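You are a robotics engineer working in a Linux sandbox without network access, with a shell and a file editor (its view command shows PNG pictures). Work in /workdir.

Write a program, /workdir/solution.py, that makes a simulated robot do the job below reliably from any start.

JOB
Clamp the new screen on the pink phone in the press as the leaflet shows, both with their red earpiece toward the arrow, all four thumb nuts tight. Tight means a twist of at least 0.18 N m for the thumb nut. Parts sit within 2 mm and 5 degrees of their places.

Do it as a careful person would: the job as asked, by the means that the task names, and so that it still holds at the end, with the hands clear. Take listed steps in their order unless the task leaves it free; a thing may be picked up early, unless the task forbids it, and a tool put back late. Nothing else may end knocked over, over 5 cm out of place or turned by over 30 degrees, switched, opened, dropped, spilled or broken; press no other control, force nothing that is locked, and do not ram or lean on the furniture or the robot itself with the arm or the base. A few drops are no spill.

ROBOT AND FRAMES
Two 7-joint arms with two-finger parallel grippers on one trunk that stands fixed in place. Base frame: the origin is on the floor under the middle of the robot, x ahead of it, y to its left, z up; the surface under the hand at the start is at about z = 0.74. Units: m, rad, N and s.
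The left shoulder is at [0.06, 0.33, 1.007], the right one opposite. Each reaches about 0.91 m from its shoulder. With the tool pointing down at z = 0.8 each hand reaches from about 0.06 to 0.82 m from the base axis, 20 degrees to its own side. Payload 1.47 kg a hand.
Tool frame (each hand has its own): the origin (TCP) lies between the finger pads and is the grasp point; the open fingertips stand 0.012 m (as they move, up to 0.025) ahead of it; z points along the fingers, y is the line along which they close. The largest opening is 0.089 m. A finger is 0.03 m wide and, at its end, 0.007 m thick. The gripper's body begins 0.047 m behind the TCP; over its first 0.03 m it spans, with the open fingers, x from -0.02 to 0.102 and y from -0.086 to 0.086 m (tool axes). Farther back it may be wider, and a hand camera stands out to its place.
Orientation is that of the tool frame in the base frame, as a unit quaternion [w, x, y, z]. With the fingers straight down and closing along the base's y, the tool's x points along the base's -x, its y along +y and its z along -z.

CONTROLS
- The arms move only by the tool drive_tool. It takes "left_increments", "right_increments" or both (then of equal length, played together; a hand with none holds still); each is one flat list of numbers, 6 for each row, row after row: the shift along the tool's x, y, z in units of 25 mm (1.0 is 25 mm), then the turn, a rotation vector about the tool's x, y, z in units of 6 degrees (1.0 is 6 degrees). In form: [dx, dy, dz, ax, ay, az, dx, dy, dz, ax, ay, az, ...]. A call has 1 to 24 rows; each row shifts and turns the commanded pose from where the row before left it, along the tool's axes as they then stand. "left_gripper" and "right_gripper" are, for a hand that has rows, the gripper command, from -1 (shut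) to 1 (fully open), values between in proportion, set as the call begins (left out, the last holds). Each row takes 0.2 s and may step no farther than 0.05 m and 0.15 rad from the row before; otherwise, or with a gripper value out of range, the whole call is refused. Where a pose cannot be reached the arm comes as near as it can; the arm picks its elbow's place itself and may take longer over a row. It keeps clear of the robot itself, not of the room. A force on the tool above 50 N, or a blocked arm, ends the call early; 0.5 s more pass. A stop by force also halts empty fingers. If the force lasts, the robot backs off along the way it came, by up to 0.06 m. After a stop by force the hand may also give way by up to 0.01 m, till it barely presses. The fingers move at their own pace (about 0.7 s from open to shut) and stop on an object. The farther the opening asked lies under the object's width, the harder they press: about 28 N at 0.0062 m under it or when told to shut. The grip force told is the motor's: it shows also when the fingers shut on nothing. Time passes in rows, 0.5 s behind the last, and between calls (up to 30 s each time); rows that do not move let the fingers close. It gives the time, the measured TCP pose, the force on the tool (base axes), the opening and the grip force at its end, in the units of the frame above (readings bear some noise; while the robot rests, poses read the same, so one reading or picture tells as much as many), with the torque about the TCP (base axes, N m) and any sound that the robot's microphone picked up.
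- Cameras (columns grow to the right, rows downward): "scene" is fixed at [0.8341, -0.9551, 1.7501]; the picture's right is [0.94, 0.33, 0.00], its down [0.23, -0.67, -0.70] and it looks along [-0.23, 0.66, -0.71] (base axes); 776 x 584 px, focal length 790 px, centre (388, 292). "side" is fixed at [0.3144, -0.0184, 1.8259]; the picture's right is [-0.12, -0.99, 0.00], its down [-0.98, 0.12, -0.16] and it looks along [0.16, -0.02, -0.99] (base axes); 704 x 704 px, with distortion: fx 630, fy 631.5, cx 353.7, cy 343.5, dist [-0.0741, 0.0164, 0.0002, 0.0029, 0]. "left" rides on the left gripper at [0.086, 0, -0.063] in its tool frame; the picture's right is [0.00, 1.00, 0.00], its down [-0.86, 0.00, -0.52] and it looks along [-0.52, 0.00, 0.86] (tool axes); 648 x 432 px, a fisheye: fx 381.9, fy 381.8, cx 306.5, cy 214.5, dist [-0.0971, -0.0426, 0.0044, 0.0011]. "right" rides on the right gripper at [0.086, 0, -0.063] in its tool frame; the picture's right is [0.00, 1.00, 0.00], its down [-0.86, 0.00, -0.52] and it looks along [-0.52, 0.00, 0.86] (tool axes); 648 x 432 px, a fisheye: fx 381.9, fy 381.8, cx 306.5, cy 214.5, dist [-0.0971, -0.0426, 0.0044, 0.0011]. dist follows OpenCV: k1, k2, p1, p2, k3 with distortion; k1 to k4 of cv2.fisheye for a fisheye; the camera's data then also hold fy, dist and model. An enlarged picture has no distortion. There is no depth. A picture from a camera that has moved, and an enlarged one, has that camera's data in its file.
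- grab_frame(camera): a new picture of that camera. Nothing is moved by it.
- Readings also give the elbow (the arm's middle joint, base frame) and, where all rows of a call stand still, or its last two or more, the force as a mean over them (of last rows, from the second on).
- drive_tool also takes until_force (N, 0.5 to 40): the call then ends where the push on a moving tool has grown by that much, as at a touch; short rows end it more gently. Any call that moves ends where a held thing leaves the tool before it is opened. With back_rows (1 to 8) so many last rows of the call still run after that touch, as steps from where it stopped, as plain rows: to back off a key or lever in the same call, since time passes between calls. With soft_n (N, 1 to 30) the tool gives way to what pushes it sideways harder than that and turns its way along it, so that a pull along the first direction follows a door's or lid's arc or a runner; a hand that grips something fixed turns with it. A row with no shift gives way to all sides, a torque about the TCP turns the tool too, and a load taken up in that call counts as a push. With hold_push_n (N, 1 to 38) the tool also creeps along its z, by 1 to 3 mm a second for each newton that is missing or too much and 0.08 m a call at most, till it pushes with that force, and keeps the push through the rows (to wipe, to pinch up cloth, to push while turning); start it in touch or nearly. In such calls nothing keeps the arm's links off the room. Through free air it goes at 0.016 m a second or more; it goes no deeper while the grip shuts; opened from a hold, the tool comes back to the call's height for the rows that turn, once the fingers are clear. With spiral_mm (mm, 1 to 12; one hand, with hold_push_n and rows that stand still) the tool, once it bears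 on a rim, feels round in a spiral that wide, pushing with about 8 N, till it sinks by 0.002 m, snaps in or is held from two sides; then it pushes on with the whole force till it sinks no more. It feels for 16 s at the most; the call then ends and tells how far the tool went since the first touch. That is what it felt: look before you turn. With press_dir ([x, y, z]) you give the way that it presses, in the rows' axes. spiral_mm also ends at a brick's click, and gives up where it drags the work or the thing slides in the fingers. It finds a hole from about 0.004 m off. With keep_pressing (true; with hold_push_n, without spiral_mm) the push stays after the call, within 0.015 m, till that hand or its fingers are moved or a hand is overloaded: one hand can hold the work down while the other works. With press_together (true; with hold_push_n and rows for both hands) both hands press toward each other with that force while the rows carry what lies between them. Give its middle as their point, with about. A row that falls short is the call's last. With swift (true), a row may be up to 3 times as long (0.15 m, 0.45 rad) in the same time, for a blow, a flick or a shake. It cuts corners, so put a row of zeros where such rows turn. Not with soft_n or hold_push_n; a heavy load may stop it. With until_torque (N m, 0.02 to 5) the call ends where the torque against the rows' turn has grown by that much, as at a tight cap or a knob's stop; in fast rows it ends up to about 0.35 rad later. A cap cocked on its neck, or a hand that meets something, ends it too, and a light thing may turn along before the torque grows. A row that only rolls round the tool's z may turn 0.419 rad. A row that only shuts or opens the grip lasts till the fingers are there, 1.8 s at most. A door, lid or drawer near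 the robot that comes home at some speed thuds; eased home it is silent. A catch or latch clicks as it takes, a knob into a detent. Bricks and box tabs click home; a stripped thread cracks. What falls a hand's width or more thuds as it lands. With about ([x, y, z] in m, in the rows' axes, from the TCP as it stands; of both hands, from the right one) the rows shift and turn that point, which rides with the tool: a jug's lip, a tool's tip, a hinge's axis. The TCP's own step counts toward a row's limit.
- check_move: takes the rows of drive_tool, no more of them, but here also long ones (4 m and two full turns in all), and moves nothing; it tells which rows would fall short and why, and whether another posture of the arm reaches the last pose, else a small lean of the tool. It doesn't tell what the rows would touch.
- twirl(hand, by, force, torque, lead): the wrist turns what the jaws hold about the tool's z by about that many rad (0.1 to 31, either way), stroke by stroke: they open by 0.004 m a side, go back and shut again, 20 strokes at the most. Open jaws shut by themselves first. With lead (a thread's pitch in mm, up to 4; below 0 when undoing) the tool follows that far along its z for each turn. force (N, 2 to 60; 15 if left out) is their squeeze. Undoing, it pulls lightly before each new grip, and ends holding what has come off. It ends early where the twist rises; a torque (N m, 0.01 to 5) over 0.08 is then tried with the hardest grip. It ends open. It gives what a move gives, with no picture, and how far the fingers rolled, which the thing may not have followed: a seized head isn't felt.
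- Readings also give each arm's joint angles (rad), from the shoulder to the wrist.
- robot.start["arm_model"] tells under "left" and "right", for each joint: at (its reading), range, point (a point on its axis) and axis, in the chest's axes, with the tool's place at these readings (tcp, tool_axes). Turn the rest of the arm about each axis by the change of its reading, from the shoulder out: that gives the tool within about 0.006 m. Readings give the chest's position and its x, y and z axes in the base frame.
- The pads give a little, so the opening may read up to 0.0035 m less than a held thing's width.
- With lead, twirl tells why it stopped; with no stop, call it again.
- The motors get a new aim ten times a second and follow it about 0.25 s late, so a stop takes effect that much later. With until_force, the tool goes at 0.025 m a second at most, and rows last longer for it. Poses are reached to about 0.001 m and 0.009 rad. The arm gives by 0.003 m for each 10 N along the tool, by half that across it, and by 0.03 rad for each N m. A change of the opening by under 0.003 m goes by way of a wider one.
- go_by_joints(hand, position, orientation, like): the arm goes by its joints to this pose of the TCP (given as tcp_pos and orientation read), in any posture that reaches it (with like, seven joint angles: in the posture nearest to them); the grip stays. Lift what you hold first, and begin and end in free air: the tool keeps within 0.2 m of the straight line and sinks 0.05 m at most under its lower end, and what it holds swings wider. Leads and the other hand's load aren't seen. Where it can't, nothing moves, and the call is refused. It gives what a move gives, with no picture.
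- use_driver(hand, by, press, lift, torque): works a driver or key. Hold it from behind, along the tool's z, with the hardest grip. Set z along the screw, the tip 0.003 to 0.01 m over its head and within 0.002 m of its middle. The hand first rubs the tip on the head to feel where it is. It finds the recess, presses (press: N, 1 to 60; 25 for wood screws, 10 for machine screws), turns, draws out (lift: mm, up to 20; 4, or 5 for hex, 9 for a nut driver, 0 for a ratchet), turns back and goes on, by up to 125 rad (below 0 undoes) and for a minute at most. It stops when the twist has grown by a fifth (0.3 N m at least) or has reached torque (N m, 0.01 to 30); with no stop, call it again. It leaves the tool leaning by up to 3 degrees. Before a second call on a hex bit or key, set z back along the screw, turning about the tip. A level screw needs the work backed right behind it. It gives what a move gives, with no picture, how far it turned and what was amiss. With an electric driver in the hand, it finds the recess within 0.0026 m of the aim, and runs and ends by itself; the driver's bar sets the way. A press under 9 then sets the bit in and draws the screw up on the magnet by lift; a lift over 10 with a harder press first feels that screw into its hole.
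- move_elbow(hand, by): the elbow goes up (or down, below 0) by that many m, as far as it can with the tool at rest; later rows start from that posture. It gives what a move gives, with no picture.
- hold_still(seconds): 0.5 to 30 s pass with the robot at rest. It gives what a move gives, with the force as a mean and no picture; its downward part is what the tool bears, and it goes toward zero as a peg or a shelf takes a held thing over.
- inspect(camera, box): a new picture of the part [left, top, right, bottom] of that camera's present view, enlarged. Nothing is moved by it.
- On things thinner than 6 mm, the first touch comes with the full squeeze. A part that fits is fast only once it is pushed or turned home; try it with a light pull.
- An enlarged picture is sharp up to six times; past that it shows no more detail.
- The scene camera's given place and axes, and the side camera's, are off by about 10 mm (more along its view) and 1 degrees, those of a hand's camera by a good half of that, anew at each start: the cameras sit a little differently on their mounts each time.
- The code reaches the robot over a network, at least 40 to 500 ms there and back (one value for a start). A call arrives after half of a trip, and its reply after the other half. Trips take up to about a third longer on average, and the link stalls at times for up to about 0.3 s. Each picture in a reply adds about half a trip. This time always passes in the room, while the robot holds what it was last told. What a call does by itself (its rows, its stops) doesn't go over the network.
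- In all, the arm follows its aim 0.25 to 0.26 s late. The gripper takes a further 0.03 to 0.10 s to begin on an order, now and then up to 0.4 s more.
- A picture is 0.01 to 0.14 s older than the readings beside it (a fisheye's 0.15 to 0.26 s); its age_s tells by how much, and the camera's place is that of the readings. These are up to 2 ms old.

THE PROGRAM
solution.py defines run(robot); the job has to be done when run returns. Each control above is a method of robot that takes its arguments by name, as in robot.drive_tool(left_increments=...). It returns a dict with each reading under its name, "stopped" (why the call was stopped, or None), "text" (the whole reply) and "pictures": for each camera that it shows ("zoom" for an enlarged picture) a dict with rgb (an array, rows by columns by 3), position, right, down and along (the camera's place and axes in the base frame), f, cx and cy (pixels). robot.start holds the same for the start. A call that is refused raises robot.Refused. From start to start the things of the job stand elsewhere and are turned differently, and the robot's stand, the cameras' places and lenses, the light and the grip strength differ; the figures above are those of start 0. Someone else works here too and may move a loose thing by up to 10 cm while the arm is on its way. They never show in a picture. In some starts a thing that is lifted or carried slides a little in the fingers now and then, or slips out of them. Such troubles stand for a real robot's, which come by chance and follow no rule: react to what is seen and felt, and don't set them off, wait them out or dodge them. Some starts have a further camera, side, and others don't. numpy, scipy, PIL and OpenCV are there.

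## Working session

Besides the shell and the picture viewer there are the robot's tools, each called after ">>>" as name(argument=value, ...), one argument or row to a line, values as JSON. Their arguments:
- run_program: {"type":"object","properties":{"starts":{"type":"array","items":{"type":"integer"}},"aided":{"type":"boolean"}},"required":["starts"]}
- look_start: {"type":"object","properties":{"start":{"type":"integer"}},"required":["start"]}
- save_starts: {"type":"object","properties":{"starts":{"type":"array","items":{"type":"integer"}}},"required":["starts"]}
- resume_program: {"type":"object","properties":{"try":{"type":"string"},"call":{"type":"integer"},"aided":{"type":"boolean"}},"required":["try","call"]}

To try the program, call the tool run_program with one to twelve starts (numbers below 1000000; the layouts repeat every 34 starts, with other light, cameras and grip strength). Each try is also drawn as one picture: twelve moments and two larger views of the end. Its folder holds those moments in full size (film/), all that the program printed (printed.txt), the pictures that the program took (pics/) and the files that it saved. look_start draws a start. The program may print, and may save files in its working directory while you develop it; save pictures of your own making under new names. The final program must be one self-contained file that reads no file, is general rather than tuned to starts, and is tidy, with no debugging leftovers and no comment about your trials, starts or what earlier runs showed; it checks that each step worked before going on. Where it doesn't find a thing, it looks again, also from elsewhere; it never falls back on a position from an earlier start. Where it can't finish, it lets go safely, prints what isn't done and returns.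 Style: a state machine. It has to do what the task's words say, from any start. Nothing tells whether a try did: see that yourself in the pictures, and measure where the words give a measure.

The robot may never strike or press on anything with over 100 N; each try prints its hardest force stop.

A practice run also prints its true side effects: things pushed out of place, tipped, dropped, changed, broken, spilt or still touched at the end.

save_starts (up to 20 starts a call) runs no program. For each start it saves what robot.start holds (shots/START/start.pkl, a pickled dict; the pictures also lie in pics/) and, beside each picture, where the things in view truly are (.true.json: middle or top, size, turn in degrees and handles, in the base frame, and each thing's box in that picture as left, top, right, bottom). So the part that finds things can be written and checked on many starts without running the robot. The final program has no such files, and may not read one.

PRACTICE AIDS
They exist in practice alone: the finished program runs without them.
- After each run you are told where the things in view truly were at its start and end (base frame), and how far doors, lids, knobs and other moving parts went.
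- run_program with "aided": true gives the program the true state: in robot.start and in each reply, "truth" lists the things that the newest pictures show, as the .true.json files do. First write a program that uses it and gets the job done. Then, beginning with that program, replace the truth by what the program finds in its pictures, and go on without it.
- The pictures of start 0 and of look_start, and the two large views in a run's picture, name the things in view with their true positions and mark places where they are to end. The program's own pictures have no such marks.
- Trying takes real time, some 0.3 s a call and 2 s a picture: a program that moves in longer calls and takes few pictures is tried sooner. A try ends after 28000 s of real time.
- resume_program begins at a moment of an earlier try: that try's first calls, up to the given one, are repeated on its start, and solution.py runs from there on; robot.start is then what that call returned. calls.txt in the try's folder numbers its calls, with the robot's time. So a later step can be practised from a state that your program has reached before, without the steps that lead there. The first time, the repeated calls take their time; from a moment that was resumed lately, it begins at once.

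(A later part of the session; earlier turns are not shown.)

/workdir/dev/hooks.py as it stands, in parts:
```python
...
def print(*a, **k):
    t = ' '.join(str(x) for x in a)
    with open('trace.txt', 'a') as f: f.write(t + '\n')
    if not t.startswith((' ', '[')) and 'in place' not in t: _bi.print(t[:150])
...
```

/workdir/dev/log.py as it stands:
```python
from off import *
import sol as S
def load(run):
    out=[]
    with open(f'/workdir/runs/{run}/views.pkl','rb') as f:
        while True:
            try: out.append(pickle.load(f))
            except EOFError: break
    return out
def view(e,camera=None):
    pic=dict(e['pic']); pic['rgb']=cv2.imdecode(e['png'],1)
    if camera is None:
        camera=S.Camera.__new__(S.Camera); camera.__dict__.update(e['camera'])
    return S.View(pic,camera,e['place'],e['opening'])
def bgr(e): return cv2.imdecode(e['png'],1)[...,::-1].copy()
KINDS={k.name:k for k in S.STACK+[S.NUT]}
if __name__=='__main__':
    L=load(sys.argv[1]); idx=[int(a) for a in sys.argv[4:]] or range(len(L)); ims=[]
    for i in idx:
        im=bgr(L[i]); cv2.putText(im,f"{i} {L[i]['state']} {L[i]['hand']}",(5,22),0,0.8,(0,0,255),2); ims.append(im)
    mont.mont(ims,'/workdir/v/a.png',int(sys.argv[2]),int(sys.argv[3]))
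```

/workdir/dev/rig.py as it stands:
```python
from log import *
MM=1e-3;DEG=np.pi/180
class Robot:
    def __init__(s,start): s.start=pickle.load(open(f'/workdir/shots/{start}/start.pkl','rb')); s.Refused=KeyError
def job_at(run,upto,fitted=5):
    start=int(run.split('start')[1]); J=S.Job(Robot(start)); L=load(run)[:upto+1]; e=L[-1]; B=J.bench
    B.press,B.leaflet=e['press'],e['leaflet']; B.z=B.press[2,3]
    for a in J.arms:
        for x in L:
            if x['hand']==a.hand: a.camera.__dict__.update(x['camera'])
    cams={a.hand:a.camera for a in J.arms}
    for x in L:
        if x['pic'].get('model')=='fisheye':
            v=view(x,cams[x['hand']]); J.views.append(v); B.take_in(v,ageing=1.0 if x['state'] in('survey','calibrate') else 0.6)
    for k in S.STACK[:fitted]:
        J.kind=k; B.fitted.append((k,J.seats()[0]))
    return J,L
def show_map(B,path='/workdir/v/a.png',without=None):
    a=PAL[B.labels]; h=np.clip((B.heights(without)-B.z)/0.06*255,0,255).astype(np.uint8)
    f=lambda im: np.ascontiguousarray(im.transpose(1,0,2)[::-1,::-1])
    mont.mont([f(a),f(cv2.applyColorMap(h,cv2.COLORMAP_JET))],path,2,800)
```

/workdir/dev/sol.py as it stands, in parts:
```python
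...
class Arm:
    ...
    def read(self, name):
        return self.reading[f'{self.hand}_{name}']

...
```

```bash
cd /workdir; n=$(grep -n "TIGHTEN" runs/018_start10/trace.txt | head -1 | cut -d: -f1); sed -n "$n,$((n+100))p" runs/018_start10/trace.txt | grep -v settle | cut -c1-300
```

```text
[c414 1384s/1180s] TIGHTEN thumb nut left
      call 420 twirl {'by': 25.0, 'torque': 0.06} ['fingers rolled: 8.762', 'strokes: 5', 'stopped: the twist at the wrist rose to the torque asked for'] [0.5358, 0.1969, 0.812] F [0.3, 0.3, -0.2] T [-0.02, 0.03, -0.01] w 0.0394
      call 427 twirl {'by': 25.0, 'torque': 0.06} ['fingers rolled: 3.595', 'strokes: 4', 'stopped: the twist at the wrist rose to the torque asked for'] [0.624, 0.0926, 0.8138] F [-0.1, 0.9, 0.1] T [0.01, 0.03, 0.0] w 0.0399
      call 435 twirl {'by': 25.0, 'torque': 0.06} ['fingers rolled: 2.251', 'strokes: 3', 'stopped: the twist at the wrist rose to the torque asked for'] [0.6241, 0.1971, 0.8136] F [0.0, -0.6, 0.3] T [-0.02, -0.02, 0.01] w 0.0377
      call 442 twirl {'by': 25.0, 'torque': 0.06} ['fingers rolled: 7.156', 'strokes: 5', 'stopped: the twist at the wrist rose to the torque asked for'] [0.5354, 0.0934, 0.8131] F [0.1, -0.1, 0.3] T [0.0, 0.01, -0.02] w 0.0382
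      call 452 twirl {'by': 25.0, 'torque': 0.27} ['fingers rolled: 0.035', 'strokes: 2', 'stopped: the twist at the wrist rose to the torque asked for'] [0.5356, 0.1972, 0.8137] F [-0.8, -0.9, 0.7] T [0.0, 0.02, 0.0] w 0.0379
      call 462 twirl {'by': 25.0, 'torque': 0.27} ['fingers rolled: 1.763', 'strokes: 3', 'stopped: the twist at the wrist rose to the torque asked for'] [0.6239, 0.0929, 0.8134] F [-0.5, 0.4, -0.7] T [0.0, 0.0, 0.0] w 0.0376
      call 469 twirl {'by': 25.0, 'torque': 0.27} ['fingers rolled: 0.96', 'strokes: 2', 'stopped: the twist at the wrist rose to the torque asked for'] [0.6244, 0.1968, 0.8135] F [-0.8, -1.1, 0.4] T [-0.03, -0.01, -0.01] w 0.0375
      call 478 twirl {'by': 25.0, 'torque': 0.27} ['fingers rolled: 0.192', 'strokes: 2', 'stopped: the twist at the wrist rose to the torque asked for'] [0.5364, 0.0925, 0.8141] F [-1.1, 0.4, -1.4] T [0.01, -0.01, 0.0] w 0.0376
[c480 1668s/1444s] PROVE thumb nut left
      step T [-0.02, 0.0, 0.02] j7 0.012 w 0.0253
      step T [-0.1, 0.05, -0.08] j7 -0.04 w 0.0248
      step T [-0.01, -0.05, 0.06] j7 -0.082 w 0.0242
      step T [-0.02, 0.04, 0.08] j7 -0.124 w 0.0242
      step T [0.02, -0.05, 0.16] j7 -0.175 w 0.0244
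      step T [0.0, 0.0, 0.25] j7 -0.222 w 0.0248
      step T [0.02, -0.01, 0.26] j7 -0.274 w 0.0252
      step T [-0.06, 0.08, 0.2] j7 -0.319 w 0.0255
      step T [-0.04, 0.0, 0.2] j7 -0.372 w 0.0255
      step T [0.02, 0.0, 0.08] j7 -0.419 w 0.0259
      step T [-0.06, 0.02, 0.15] j7 -0.463 w 0.0259
      step T [-0.07, 0.06, 0.1] j7 -0.513 w 0.0259
      step T [0.0, 0.0, 0.09] j7 -0.562 w 0.0259
      step T [-0.02, -0.04, 0.03] j7 -0.606 w 0.0257
      step T [0.01, -0.05, -0.05] j7 -0.653 w 0.0257
      step T [-0.04, 0.04, -0.04] j7 -0.709 w 0.0252
      step T [0.06, -0.02, -0.05] j7 -0.747 w 0.0252
      step T [0.0, 0.01, -0.06] j7 -0.801 w 0.0247
      step T [0.05, -0.01, -0.02] j7 -0.845 w 0.0245
      step T [-0.02, 0.12, 0.12] j7 -0.89 w 0.0239
      step T [-0.08, 0.02, 0.21] j7 -0.939 w 0.0245
      step T [-0.04, -0.06, 0.24] j7 -0.99 w 0.0248
      step T [0.05, 0.12, 0.19] j7 -1.033 w 0.0251
      step T [-0.02, -0.03, 0.14] j7 -1.084 w 0.0258
PROVE: a nut is not yet tight
[c510 1747s/1489s] RECOVER thumb nut left
[c512 1750s/1492s] TIGHTEN thumb nut left
      call 518 twirl {'by': 25.0, 'torque': 0.06} ['fingers rolled: 0.209', 'strokes: 2', 'stopped: the twist at the wrist rose to the torque asked for'] [0.5352, 0.1975, 0.8134] F [0.1, -0.2, 0.3] T [-0.02, -0.02, 0.05] w 0.0382
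      call 526 twirl {'by': 25.0, 'torque': 0.06} ['fingers rolled: 0.0', 'strokes: 2', 'stopped: the twist at the wrist rose to the torque asked for'] [0.6241, 0.0928, 0.8134] F [0.4, 0.5, 0.1] T [0.01, -0.02, 0.0] w 0.0394
      call 535 twirl {'by': 25.0, 'torque': 0.06} ['fingers rolled: 0.035', 'strokes: 2', 'stopped: the twist at the wrist rose to the torque asked for'] [0.6238, 0.197, 0.8133] F [0.5, -0.3, 0.1] T [0.02, -0.01, 0.01] w 0.0383
      call 546 twirl {'by': 25.0, 'torque': 0.06} ['fingers rolled: 0.0', 'strokes: 2', 'stopped: the twist at the wrist rose to the torque asked for'] [0.5364, 0.0926, 0.8139] F [-0.2, 0.0, -0.1] T [0.04, 0.02, 0.0] w 0.0391
      call 555 twirl {'by': 25.0, 'torque': 0.27} ['fingers rolled: 0.192', 'strokes: 2', 'stopped: the twist at the wrist rose to the torque asked for'] [0.5355, 0.1972, 0.8135] F [0.5, -0.6, 0.0] T [0.01, 0.02, 0.05] w 0.0387
      call 562 twirl {'by': 25.0, 'torque': 0.27} ['fingers rolled: 0.384', 'strokes: 2', 'stopped: the twist at the wrist rose to the torque asked for'] [0.624, 0.0929, 0.8138] F [0.1, 0.1, -0.1] T [0.02, 0.0, -0.01] w 0.0396
      call 571 twirl {'by': 25.0, 'torque': 0.27} ['fingers rolled: 0.175', 'strokes: 2', 'stopped: the twist at the wrist rose to the torque asked for'] [0.6243, 0.1968, 0.8132] F [0.8, -0.4, 0.6] T [-0.02, 0.0, 0.01] w 0.039
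      call 583 twirl {'by': 25.0, 'torque': 0.27} ['fingers rolled: 1.676', 'strokes: 3', 'stopped: the twist at the wrist rose to the torque asked for'] [0.536, 0.0929, 0.8139] F [-0.4, -0.1, -0.4] T [-0.03, 0.0, 0.06] w 0.0395
[c585 1954s/1681s] PROVE thumb nut left
      step T [0.03, 0.02, -0.01] j7 0.031 w 0.0249
      step T [0.09, -0.02, -0.04] j7 -0.012 w 0.0247
      step T [-0.04, -0.01, -0.08] j7 -0.056 w 0.0243
      step T [0.11, -0.03, 0.06] j7 -0.106 w 0.024
      step T [0.04, 0.05, 0.22] j7 -0.15 w 0.024
      step T [-0.04, 0.01, 0.16] j7 -0.197 w 0.0244
      step T [0.0, 0.02, 0.2] j7 -0.248 w 0.0249
      step T [-0.01, -0.04, 0.17] j7 -0.298 w 0.0253
      step T [0.07, -0.04, 0.16] j7 -0.342 w 0.0256
      step T [-0.01, -0.03, 0.12] j7 -0.389 w 0.0256
      step T [0.1, -0.06, 0.04] j7 -0.435 w 0.0261
      step T [0.0, -0.02, 0.16] j7 -0.485 w 0.0261
      step T [0.02, -0.04, 0.06] j7 -0.541 w 0.0261
      step T [0.05, -0.08, 0.05] j7 -0.585 w 0.0261
      step T [-0.02, -0.03, 0.02] j7 -0.635 w 0.0254
      step T [-0.01, -0.03, -0.05] j7 -0.682 w 0.0254
      step T [0.05, -0.02, -0.04] j7 -0.731 w 0.0253
      step T [0.02, -0.02, -0.04] j7 -0.771 w 0.0247
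      step T [0.01, 0.0, -0.05] j7 -0.827 w 0.0241
```

```bash
cd /workdir; ls runs/018_start10; head -5 runs/018_start10/calls.txt; tail -3 runs/018_start10/calls.txt; for s in 10 50; do echo start $s; awk '/PROVE thumb/{printf "\nP: "} /holds/{printf " |ok| "} /step T/{gsub(/[\[\],]/,""); printf "%s(%s) ", $5, substr($9,4)}' runs/018_start$s/trace.txt; echo; done
```

```text
calls.txt
film
film.png
pics
printed.txt
solution.py
trace.txt
views.pkl
1 1.2 s hold_still
2 1.6 s grab_frame
3 3.3 s hold_still
4 3.6 s grab_frame
5 16.6 s drive_tool
852 2332.0 s drive_tool
853 2333.9 s drive_tool
854 2338.2 s drive_tool
start 10

P: 0.02(253) -0.08(248) 0.06(242) 0.08(242) 0.16(244) 0.25(248) 0.26(252) 0.2(255) 0.2(255) 0.08(259) 0.15(259) 0.1(259) 0.09(259) 0.03(257) -0.05(257) -0.04(252) -0.05(252) -0.06(247) -0.02(245) 0.12(239) 0.21(245) 0.24(248) 0.19(251) 0.14(258) 
P: -0.01(249) -0.04(247) -0.08(243) 0.06(24) 0.22(24) 0.16(244) 0.2(249) 0.17(253) 0.16(256) 0.12(256) 0.04(261) 0.16(261) 0.06(261) 0.05(261) 0.02(254) -0.05(254) -0.04(253) -0.04(247) -0.05(241) 0.04(242) 0.19(242) 0.23(243) 0.17(248) 0.2(253) 
P: -0.1(249) -0.05(249) -0.07(244) -0.08(244) 0.09(24) 0.22(243) 0.24(246) 0.24(253) 0.26(253) 0.1(258) 0.14(258) 0.03(261) 0.13(261) 0.12(261) 0.03(261) -0.01(256) -0.09(251) -0.06(251) -0.16(249) -0.08(242) 0.15(24) 0.22(243) 0.18(249) 0.18(252) 
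P: 0.03(257) 0.03(251) -0.09(248) -0.1(243) -0.06(241) 0.21(241) 0.19(246) 0.14(249) 0.2(254) 0.19(256) 0.15(256) 0.14(26) 0.11(26) 0.08(26) -0.11(26) 0.06(256) 0.0(256) -0.01(252) -0.21(248) -0.1(242) 0.02(242) 0.28(242)  |ok| 0.12(256) 0.07(26) 0.14(26) 0.1(26) 0.03(255) -0.04(255) 0.01(251) -0.01(251) -0.06(249) -0.11(243) 0.2(24) 0.14(245) 0.13(245) 0.21(252) 0.21(252) 0.14(259) 0.1(259) 0.09(258) 0.06(258) 0.13(258) 0.08(258) 0.02(257) 0.0(257) -0.06(254) 
start 50

P: 0.12(261) 0.07(255) -0.04(255) -0.06(253) -0.05(253) -0.1(243) -0.07(239) 0.2(239) 0.22(243) 0.14(246) 0.17(253) 0.2(253) 0.08(254) 0.09(254) 0.12(261) 0.0(261) 0.07(261) 0.02(261) -0.02(256) -0.06(256) 0.0(252) -0.07(247) -0.12(245) 0.1(239) 
P: 0.09(261) 0.08(261) 0.06(261) 0.01(257) 0.04(257) -0.01(252) -0.05(25) -0.03(243) 0.04(239) 0.29(244)  |ok| 0.1(256) 0.04(256) 0.02(253) 0.0(247) -0.1(245) 0.13(242) 0.25(242) 0.27(243)  |ok| -0.03(251) -0.06(251) -0.14(248) -0.05(239) 0.15(239) 0.23(247) 0.22(249) 0.15(253) 0.17(257) 0.14(257) 0.17(257) 0.14(259) 0.06(259) 0.07(259) 0.0(256) 0.02(256) 0.0(256) -0.03(254) -0.16(249) 0.0(244) 0.14(242) 0.23(242) 0.21(249) 0.26(252) 
P: -0.03(256) -0.01(252) -0.11(252) -0.11(248) -0.01(239) 0.24(239) 0.3(245)  |ok| 0.1(243) 0.24(243) 0.25(25) 0.23(25) 0.16(25) 0.19(255) 0.15(255) 0.15(26) 0.13(26) 0.15(26) -0.02(26) 0.06(257) 0.0(257) 0.01(254) -0.03(246) -0.11(246) 0.02(242) 0.23(242) 0.26(247) 0.18(25) 0.2(253) 0.05(256) 0.17(256) 0.19(261) 
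P: -0.08(246) 0.11(238) 0.26(244) 0.22(247) 0.23(253) 0.2(253) 0.15(257) 0.13(257) 0.13(258) 0.12(258) 0.08(258) 0.04(258) 0.02(254) 0.04(254) -0.01(251) -0.03(25) -0.14(244) 0.15(242) 0.3(242)  |ok| 
```

```bash
cd /workdir; for s in 0 2 7 13 14 15 45 46; do echo start $s; awk '/PROVE thumb/{printf "P: "} /holds/{printf " |ok|\n   "} /step T/{gsub(/[\[\],]/,""); printf "%s(%s) ", $5, substr($9,4)}' runs/018_start$s/trace.txt; echo; done
```

```text
start 0
P: -0.02(258) 0.07(256) 0.0(256) 0.03(251) -0.09(248) -0.14(244) 0.16(241) 0.32(243)  |ok|
   0.03(255) 0.0(255) 0.0(251) -0.07(247) -0.09(245) 0.16(242) 0.16(242) 0.24(242) 0.18(244) 0.26(244) 0.3(244)  |ok|
   0.01(256) -0.05(253) -0.09(253) -0.14(25) -0.06(243) 0.14(243) 0.24(243) 0.25(243) 0.32(243)  |ok|
   -0.15(246) -0.05(243) 0.09(242) 0.27(242)  |ok|
   
start 2
P: 0.32(252)  |ok|
   0.04(24) 0.18(24) 0.15(24) 0.24(24) 0.19(24) 0.29(24)  |ok|
   0.02(251) -0.14(249) -0.11(244) 0.19(242) 0.26(242)  |ok|
   0.17(239) 0.22(239) 0.23(244) 0.25(244) 0.25(244) 0.25(25) 0.37(251)  |ok|
   
start 7
P: -0.17(25) -0.07(244) 0.1(239) 0.4(245)  |ok|
   -0.11(242) 0.11(24) 0.19(24) 0.11(24) 0.1(243) 0.22(243) 0.27(243)  |ok|
   0.21(251) 0.18(257) 0.14(257) 0.1(257) 0.07(257) 0.13(257) 0.0(257) -0.05(256) -0.02(256) -0.14(253) -0.08(247) -0.19(243) 0.15(238) 0.27(244)  |ok|
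   0.18(255) 0.16(255) 0.12(258) 0.0(258) 0.12(258) -0.02(258) 0.04(255) 0.0(255) -0.13(254) -0.05(254) -0.14(248) -0.04(246) 0.09(239) 0.13(242) 0.31(242)  |ok|
   
start 13
P: 0.27(257)  |ok|
   0.1(25) 0.12(25) 0.2(25) 0.2(25) 0.23(25) 0.25(25) 0.19(251) 0.24(251) 0.18(257) 0.16(257) 0.15(259) 0.08(259) 0.11(259) 0.02(259) 0.11(255) -0.06(255) -0.1(255) -0.01(25) -0.12(246) 0.12(238) 0.31(243)  |ok|
   0.18(256) 0.09(256) 0.09(26) 0.05(26) 0.08(26) 0.08(255) 0.1(255) 0.06(255) 0.0(248) -0.12(249) -0.08(244) 0.19(242) 0.27(242)  |ok|
   0.12(257) 0.07(258) 0.22(258) 0.08(258) 0.09(258) 0.1(256) 0.0(256) -0.05(252) -0.03(243) -0.11(243) 0.13(243) 0.28(243)  |ok|
   
start 14
P: -0.16(246) -0.01(243) 0.15(241) 0.33(244)  |ok|
   0.12(256) 0.22(256) 0.07(259) 0.07(259) 0.13(259) 0.12(259) -0.01(256) -0.05(256) -0.1(252) -0.12(248) -0.13(245) 0.16(242) 0.24(245) 0.25(245) 0.37(245)  |ok|
   -0.16(247) 0.03(243) 0.18(242) 0.33(245)  |ok|
   0.02(255) -0.11(25) -0.1(25) -0.13(249) 0.03(245) 0.15(238) 0.3(246)  |ok|
   
start 15
P: -0.14(238) 0.18(241) 0.26(245) 0.31(248)  |ok|
   0.21(255) 0.15(255) 0.22(255) 0.19(262) 0.16(262) 0.08(262) 0.08(256) 0.01(256) 0.01(255) -0.04(255) -0.2(248) -0.08(245) 0.13(239) 0.32(246)  |ok|
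   0.17(261) 0.16(261) 0.14(261) 0.09(261) 0.1(256) -0.02(256) 0.01(251) -0.02(251) -0.09(248) -0.07(245) 0.2(24) 0.34(242)  |ok|
   0.09(261) 0.06(261) 0.06(261) 0.07(255) 0.03(255) -0.09(252) -0.07(248) -0.13(243) 0.07(243) 0.25(247) 0.28(247)  |ok|
   
start 45
P: 0.17(255) 0.1(255) 0.21(261) 0.09(261) 0.01(261) 0.04(261) 0.09(258) 0.05(258) -0.08(255) -0.09(249) -0.1(242) 0.14(242) 0.39(242)  |ok|
   0.07(255) 0.06(255) 0.01(255) -0.02(252) -0.09(252) -0.13(244) 0.15(24) 0.16(24) 0.25(24) 0.19(24) 0.19(24) 0.24(245) 0.24(245) 0.29(245)  |ok|
   0.23(246) 0.42(25)  |ok|
   0.04(263) 0.05(263) 0.07(258) 0.02(258) 0.01(254) -0.09(249) -0.09(245) 0.03(241) 0.31(241)  |ok|
   
start 46
P: 0.17(257) 0.07(257) 0.13(26) 0.04(26) 0.12(26) 0.08(26) 0.08(256) 0.0(256) -0.11(251) -0.05(248) -0.16(246) 0.19(239) 0.33(242)  |ok|
   0.0(259) 0.03(255) 0.01(255) -0.02(253) -0.03(247) -0.12(244) 0.08(241) 0.1(241) 0.07(241) 0.23(241) 0.07(241) 0.16(241) 0.26(241) 0.25(243) 0.28(243)  |ok|
   0.19(255) 0.14(255) 0.18(26) 0.09(26) 0.14(26) 0.09(258) 0.05(258) 0.02(258) -0.1(253) -0.11(249) -0.04(245) 0.24(239) 0.3(246)  |ok|
   0.07(256) 0.05(259) -0.1(259) -0.07(251) -0.04(251) -0.11(251) 0.03(24) 0.17(24) 0.28(243)  |ok|
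   
```

```bash
cd /workdir; cat > dev/t_tw.py <<'E'
import re,glob,numpy as np
Z=[]
for s in (0,2,7,10,13,14,15,45,46,50):
    t=open(f'/workdir/runs/018_start{s}/trace.txt').read()
    a=t.index('TIGHTEN'); b=t.index('PROVE')
    r=re.findall(r"fingers rolled: ([-\d.]+)', 'strokes: (\d+)",t[a:b])
    print(s,' '.join(f'{float(x):.2f}/{n}' for x,n in r))
    Z+=[[float(v) for v in m] for m in re.findall(r"twirl.* T \[([-\d.]+), ([-\d.]+), ([-\d.]+)\]",t)]
Z=np.array(Z); print(len(Z),Z.mean(0),Z.std(0))
E
python3 dev/t_tw.py; grep -h "RUN_DOWN" -A4 runs/018_start46/trace.txt | grep twirl | cut -c1-250
```

```text
0 5.25/4 1.55/3 2.86/4 5.62/4 0.19/2 1.48/3 0.96/2 0.96/2
2 8.20/7 8.31/7 6.79/5 11.28/6 0.02/2 0.94/2 0.96/2 0.68/2
7 4.99/4 3.05/4 4.36/4 6.81/5 0.02/2 1.48/3 2.98/4 0.38/2
10 8.76/5 3.60/4 2.25/3 7.16/5 0.04/2 1.76/3 0.96/2 0.19/2
13 8.31/5 2.41/5 6.79/5 7.05/5 0.49/2 0.89/2 0.37/2 0.37/2
14 3.39/4 2.48/5 5.45/4 12.03/6 0.96/2 4.66/5 0.98/2 0.93/2
15 6.60/5 2.29/3 2.86/4 2.48/3 0.96/2 2.97/4 0.37/2 0.98/2
45 7.42/5 9.56/6 2.37/3 11.73/6 0.79/2 0.49/2 0.79/2 0.19/2
46 8.22/5 2.36/3 8.13/5 5.45/4 0.79/2 0.49/2 1.12/3 0.19/2
50 9.51/6 5.27/4 2.39/3 7.43/5 0.21/2 0.84/2 0.98/2 0.98/2
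213 [-0.00192488 -0.00234742  0.00276995] [0.01939348 0.01909038 0.0201713 ]
      call 278 twirl {'by': 31.0, 'torque': 0.06} ['fingers rolled: 18.675', 'strokes: 7'] [0.6749, 0.0428, 0.8163] F [-0.1, -0.7, 0.7] T [-0.01, 0.0, -0.01] w 0.0372
      call 279 twirl {'by': 14.625882128052101, 'torque': 0.06} ['fingers rolled: 14.626', 'strokes: 6'] [0.6735, 0.0428, 0.8142] F [0.3, 0.6, 0.5] T [-0.02, -0.03, -0.02] w 0.0372
      call 317 twirl {'by': 28.142735922560284, 'torque': 0.06} ['fingers rolled: 18.85', 'strokes: 7'] [0.6738, 0.1467, 0.8154] F [0.1, 0.7, 0.1] T [0.0, 0.0, 0.0] w 0.0388
      call 318 twirl {'by': 9.292735922560283, 'torque': 0.06} ['fingers rolled: 9.285', 'strokes: 4'] [0.6745, 0.1464, 0.8153] F [-0.6, -0.5, 0.1] T [0.01, 0.01, 0.01] w 0.0388
      call 359 twirl {'by': 31.0, 'torque': 0.06} ['fingers rolled: 6.528', 'strokes: 5', 'stopped: the twist at the wrist rose to the torque asked for'] [0.5856, 0.1476, 0.8183] F [-0.1, -0.4, -0.2] T [-0.01, 0.03, 0.0] w 0.0372
      call 368 twirl {'by': 21.009999082296222, 'torque': 0.06} ['fingers rolled: 0.035', 'strokes: 2', 'stopped: the twist at the wrist rose to the torque asked for'] [0.5862, 0.1468, 0.8178] F [-0.1, -0.1, -1.0] T [0.02, 0.02, 0.01] w 0.0372
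      call 378 twirl {'by': 18.36316413775654, 'torque': 0.06} ['fingers rolled: 0.035', 'strokes: 2', 'stopped: the twist at the wrist rose to the torque asked for'] [0.5857, 0.1474, 0.8174] F [0.1, 0.3, 0.8] T [-0.03, 0.0, -0.01] w 0.0382
      call 388 twirl {'by': 23.897869586995164, 'torque': 0.06} ['fingers rolled: 0.035', 'strokes: 2', 'stopped: the twist at the wrist rose to the torque asked for'] [0.586, 0.1469, 0.8184] F [0.2, 0.2, 0.3] T [-0.01, -0.01, 0.02] w 0.0382
      call 398 twirl {'by': 19.55399602077643, 'torque': 0.06} ['fingers rolled: 0.017', 'strokes: 2', 'stopped: the twist at the wrist rose to the torque asked for'] [0.5865, 0.1467, 0.8173] F [0.2, -0.1, 0.6] T [-0.02, -0.03, -0.04] w 0.0384
      call 409 twirl {'by': 20.515679274127688, 'torque': 0.06} ['fingers rolled: 19.024', 'strokes: 7'] [0.586, 0.1467, 0.8149] F [-0.2, 0.0, 0.6] T [-0.01, 0.01, 0.04] w 0.0386
      call 410 twirl {'by': 1.4916792741276872, 'torque': 0.06} ['fingers rolled: 1.501', 'strokes: 2'] [0.5856, 0.1468, 0.8144] F [-0.8, -0.5, 0.4] T [-0.04, 0.01, 0.02] w 0.0367
      call 451 twirl {'by': 30.792543231228244, 'torque': 0.06} ['fingers rolled: 18.85', 'strokes: 7'] [0.5864, 0.0429, 0.8161] F [-0.6, 1.0, -0.9] T [0.0, 0.02, 0.01] w 0.0374
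      call 452 twirl {'by': 11.942543231228242, 'torque': 0.06} ['fingers rolled: 11.938', 'strokes: 5'] [0.5862, 0.0428, 0.8147] F [0.3, 0.4, -0.6] T [-0.02, -0.01, 0.0] w 0.0374
```

```bash
cd /workdir; n=$(grep -n "no grasp fits" runs/018_start38/trace.txt | head -1 | cut -d: -f1); sed -n "$((n-8)),$((n+30))p" runs/018_start38/trace.txt | cut -c1-230; echo; n=$(grep -n "no grasp fits" runs/018_start45/trace.txt | head -1 | cut -d: -f1); sed -n "$((n-8)),$((n+50))p" runs/018_start45/trace.txt | cut -c1-230
```

```text
   measure #66 [535.37 146.7  783.75] y114.8 t1.0 share 0.91 1s err [-0.5  -0.35 -0.75] truth y-171.0 t0 
the thumb nut is in place
   miss [ 0.04  0.38 -6.28] y-5.3 t1.0
[c278 749s/542s] NEXT_PART thumb nut right
[c278 749s/542s] FIND thumb nut right
   found [ 872.   -156.    743.03] y0.0 t0.0
[c278 749s/542s] APPROACH thumb nut right
   measure #68 [ 875.63 -147.82  739.63] y-22.8 t0.4 share 0.96 1s err [-0.38  0.12  0.13] truth y89.0 t0 
APPROACH: the thumb nut lies where no grasp fits
[c283 762s/552s] RECOVER thumb nut right
[c287 768s/557s] FIND thumb nut right
   found [ 872.   -150.    743.03] y0.0 t0.0
[c287 768s/557s] APPROACH thumb nut right
   measure #71 [ 875.51 -147.63  739.51] y-9.1 t0.4 share 0.97 1s err [-0.51  0.32  0.01] truth y89.0 t0 
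APPROACH: the thumb nut lies where no grasp fits
[c292 781s/564s] RECOVER thumb nut right
[c296 787s/570s] FIND thumb nut right
   found [ 872.   -150.    743.03] y0.0 t0.0
[c296 787s/570s] APPROACH thumb nut right
   measure #74 [ 876.09 -147.86  738.84] y-4.0 t0.4 share 0.97 1s err [ 0.04  0.12 -0.66] truth y89.0 t0 
APPROACH: the thumb nut lies where no grasp fits
[c301 799s/577s] RECOVER thumb nut right
[c305 804s/583s] FIND thumb nut right
   found [ 872.   -150.    743.03] y0.0 t0.0
[c305 804s/583s] APPROACH thumb nut right
   measure #77 [ 875.81 -147.97  739.17] y-18.6 t0.3 share 0.97 2s err [-0.21  0.01 -0.33] truth y89.0 t0 
APPROACH: the thumb nut lies where no grasp fits
[c310 817s/589s] RECOVER thumb nut right
[c314 822s/595s] FIND thumb nut right
   found [ 872.   -150.    743.03] y0.0 t0.0
[c314 822s/595s] APPROACH thumb nut right
   measure #80 [ 875.76 -147.78  739.07] y2.3 t0.5 share 0.96 1s err [-0.28  0.17 -0.43] truth y89.0 t0 
APPROACH: the thumb nut lies where no grasp fits
[c319 836s/602s] RECOVER thumb nut right
[c323 841s/608s] FIND thumb nut right
   found [ 872.   -150.    743.03] y0.0 t0.0
[c323 841s/608s] APPROACH thumb nut right
   measure #83 [ 875.81 -147.8   738.97] y1.0 t0.5 share 0.96 1s err [-0.23  0.16 -0.53] truth y89.0 t0 
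APPROACH: the thumb nut lies where no grasp fits

the thumb nut is in place
   miss [ 0.55  0.37 -6.5 ] y5.9 t0.6
[c391 1331s/1097s] NEXT_PART thumb nut left
[c391 1331s/1097s] FIND thumb nut left
   found [ 582.   -304.    742.79] y0.0 t0.0
[c391 1331s/1097s] APPROACH thumb nut left
   measure #88 [ 582.79 -306.95  743.94] y-48.4 t40.5 share 0.91 6s err [-0.02 -0.82 -1.36] truth y-60.0 t41 
   measure #90 [ 582.24 -304.37  743.12] y-11.2 t42.0 share 0.93 1s err [-0.42  1.62 -2.31] truth y-60.0 t41 
APPROACH: the thumb nut lies where no grasp fits
[c402 1364s/1129s] RECOVER thumb nut right
[c406 1369s/1136s] FIND thumb nut right
   found [ 584.   -318.    742.79] y0.0 t0.0
[c406 1369s/1136s] APPROACH thumb nut right
   measure #93 [ 582.85 -306.83  743.94] y-64.6 t40.2 share 0.91 6s err [-0.05 -0.66 -1.32] truth y-60.0 t41 
   measure #95 [ 582.41 -304.08  743.03] y-2.1 t41.8 share 0.93 1s err [-0.28  1.93 -2.38] truth y-60.0 t41 
APPROACH: the thumb nut lies where no grasp fits
[c416 1399s/1163s] RECOVER thumb nut right
[c420 1405s/1170s] FIND thumb nut right
   found [ 584.   -318.    742.79] y0.0 t0.0
[c420 1405s/1170s] APPROACH thumb nut right
   measure #98 [ 582.86 -307.03  743.86] y-32.1 t39.7 share 0.90 6s err [-0.05 -0.82 -1.37] truth y-60.0 t41 
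   measure #100 [ 582.09 -304.51  742.87] y-10.2 t41.8 share 0.92 1s err [-0.49  1.51 -2.54] truth y-60.0 t41 
APPROACH: the thumb nut lies where no grasp fits
[c430 1437s/1197s] RECOVER thumb nut right
[c434 1442s/1204s] FIND thumb nut right
   found [ 584.   -318.    742.79] y0.0 t0.0
[c434 1443s/1204s] APPROACH thumb nut right
   measure #103 [ 583.03 -306.92  743.82] y-32.1 t40.4 share 0.90 5s err [ 0.14 -0.77 -1.47] truth y-60.0 t41 
   measure #105 [ 582.43 -304.44  743.09] y-2.3 t41.9 share 0.93 1s err [-0.32  1.56 -2.33] truth y-60.0 t41 
APPROACH: the thumb nut lies where no grasp fits
[c444 1473s/1230s] RECOVER thumb nut right
[c448 1479s/1237s] FIND thumb nut right
   found [ 584.   -318.    742.79] y0.0 t0.0
[c448 1479s/1237s] APPROACH thumb nut right
   measure #108 [ 582.89 -306.99  743.86] y-62.3 t40.6 share 0.88 7s err [ 0.03 -0.87 -1.45] truth y-60.0 t41 
   measure #110 [ 582.54 -304.68  743.19] y-9.7 t41.7 share 0.93 1s err [-0.2   1.33 -2.21] truth y-60.0 t41 
APPROACH: the thumb nut lies where no grasp fits
[c458 1511s/1266s] RECOVER thumb nut right
[c462 1517s/1274s] FIND thumb nut right
   found [ 584.   -318.    742.79] y0.0 t0.0
[c462 1517s/1274s] APPROACH thumb nut right
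   measure #113 [ 583.48 -306.69  746.03] y-45.8 t40.9 share 0.92 6s err [ 0.73 -0.59  0.7 ] truth y-60.0 t41 
   measure #115 [ 582.62 -305.32  744.01] y-29.4 t41.8 share 0.89 1s err [-0.28  0.68 -1.39] truth y-60.0 t41 
   grasp right [ 582.77 -325.92  769.95] y-80.1 t166.9 lean -11 hold [-8.81  0.11 20.01] lean 30 stretch 0.429
[c472 1550s/1302s] GRASP thumb nut right
   settle 2 calls [0.48 0.12 0.41] [-2.6  -5.98 -0.13] 
   settle 2 calls [-0.04  0.21 -0.17] [ 2.1   2.95 -2.43] 
   tool [ 581.1 -332.4  805. ] y-80.2 t166.8 w 0.0248 j [0.782, 0.581, -0.93, 2.042, 0.934, 0.887, 0.696]
[c481 1562s/1322s] CARRY thumb nut right
   measure #117 [ 580.11 -311.39  778.34] y-81.3 t35.4 share 0.75 3s err [-0.4   1.29 -1.55] truth y-60.0 t41 hold [-10.88   0.24  21.67] lean 24
[c483 1568s/1323s] SEAT thumb nut right
   measure #118 [582.97  42.59 802.63] y57.2 t6.4 share 0.70 3s err [-0.24 -0.12 -0.92] truth y77.0 t6 hold [-10.1    0.32  21.2 ] lean 29
   settle 6 calls [-0.1  -0.13 -0.43] [-2.07  1.22  2.23] 
   measure #119 [586.09  43.04 791.37] y68.3 t3.0 share 0.78 3s err [ 0.18 -0.34 -2.14] truth y80.0 t1 hold [-10.82   0.41  21.71] lean 26
   lower gap -1.0 [586.38  43.42 788.74] y68.1 t3.2 tool [585.8  41.9 821.9] y66.6 t151.1 j [0.836, 0.583, -0.288, 1.822, 0.974, 0.504, -1.353]
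   tool [585.8  41.9 821.9] y66.6 t151.1 w 0.0247 j [0.836, 0.583, -0.288, 1.822, 0.974, 0.504, -1.353]
[c496 1605s/1354s] START_NUT thumb nut right
      call 497 drive_tool {'hold_push_n': 5} [] [0.5858, 0.0419, 0.8219] F [-0.4, 0.0, 5.1] T [0.06, 0.09, -0.08] w 0.0247
      call 498 drive_tool {'hold_push_n': 4} [] [0.585, 0.0422, 0.8216] F [-0.4, -0.6, 2.3] T [0.01, -0.02, -0.01] w 0.024
```

```bash
cd /workdir/dev; sed -i 's/start=int(run.split(.start.)\[1\]);/start=int(run.split("start")[1])%34;/' rig.py; cat t_why.py; python3 log.py 018_start38 2 700 67 68 69 70; cp ../v/a.png ../v/b.png;  python3 log.py 018_start45 2 700 87 88 89 90
```

```text
from rig import *
from collections import Counter
J,L=job_at('011_start4',59); B=J.bench; kind=S.NUT
pose=S.frame((0.8753,-0.1479,0.74))
B.labels[:]=S.MAT
ob=J.obstacles(); wide=kind.width+2*S.FINGER_ROOM; arm=J.arms[1]
for cost,tips,lowest in S.grips(kind):
    tool=S.backed(pose@S.raised(tips,lowest),S.fingertip(kind.width))
    if not arm.reaches(tool): continue
    pts=S.apply(tool,S.body_points(wide)); bg=(pts[:,2]-S.look_up(ob.wide,pts)); 
    side=(-0.116-pts[:,1]); k=bg.argmin()
    _,lean,yw=S.split(tool)
    if bg.min()>-0.1 or side.min()>-0.01: print(f'yaw {np.degrees(yw):.0f} lean {np.degrees(lean)[:2]} st {arm.stretch(tool):.3f} turn {np.degrees(arm.wrist_turn(tool)):.0f} fgap {ob.finger_gap(tool,wide)*1000:.1f} body {bg.min()*1000:.0f} at {S.body_points(wide)[k]*1000} side {side.min()*1000:.0f} low {lowest*1000:.1f}')
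```

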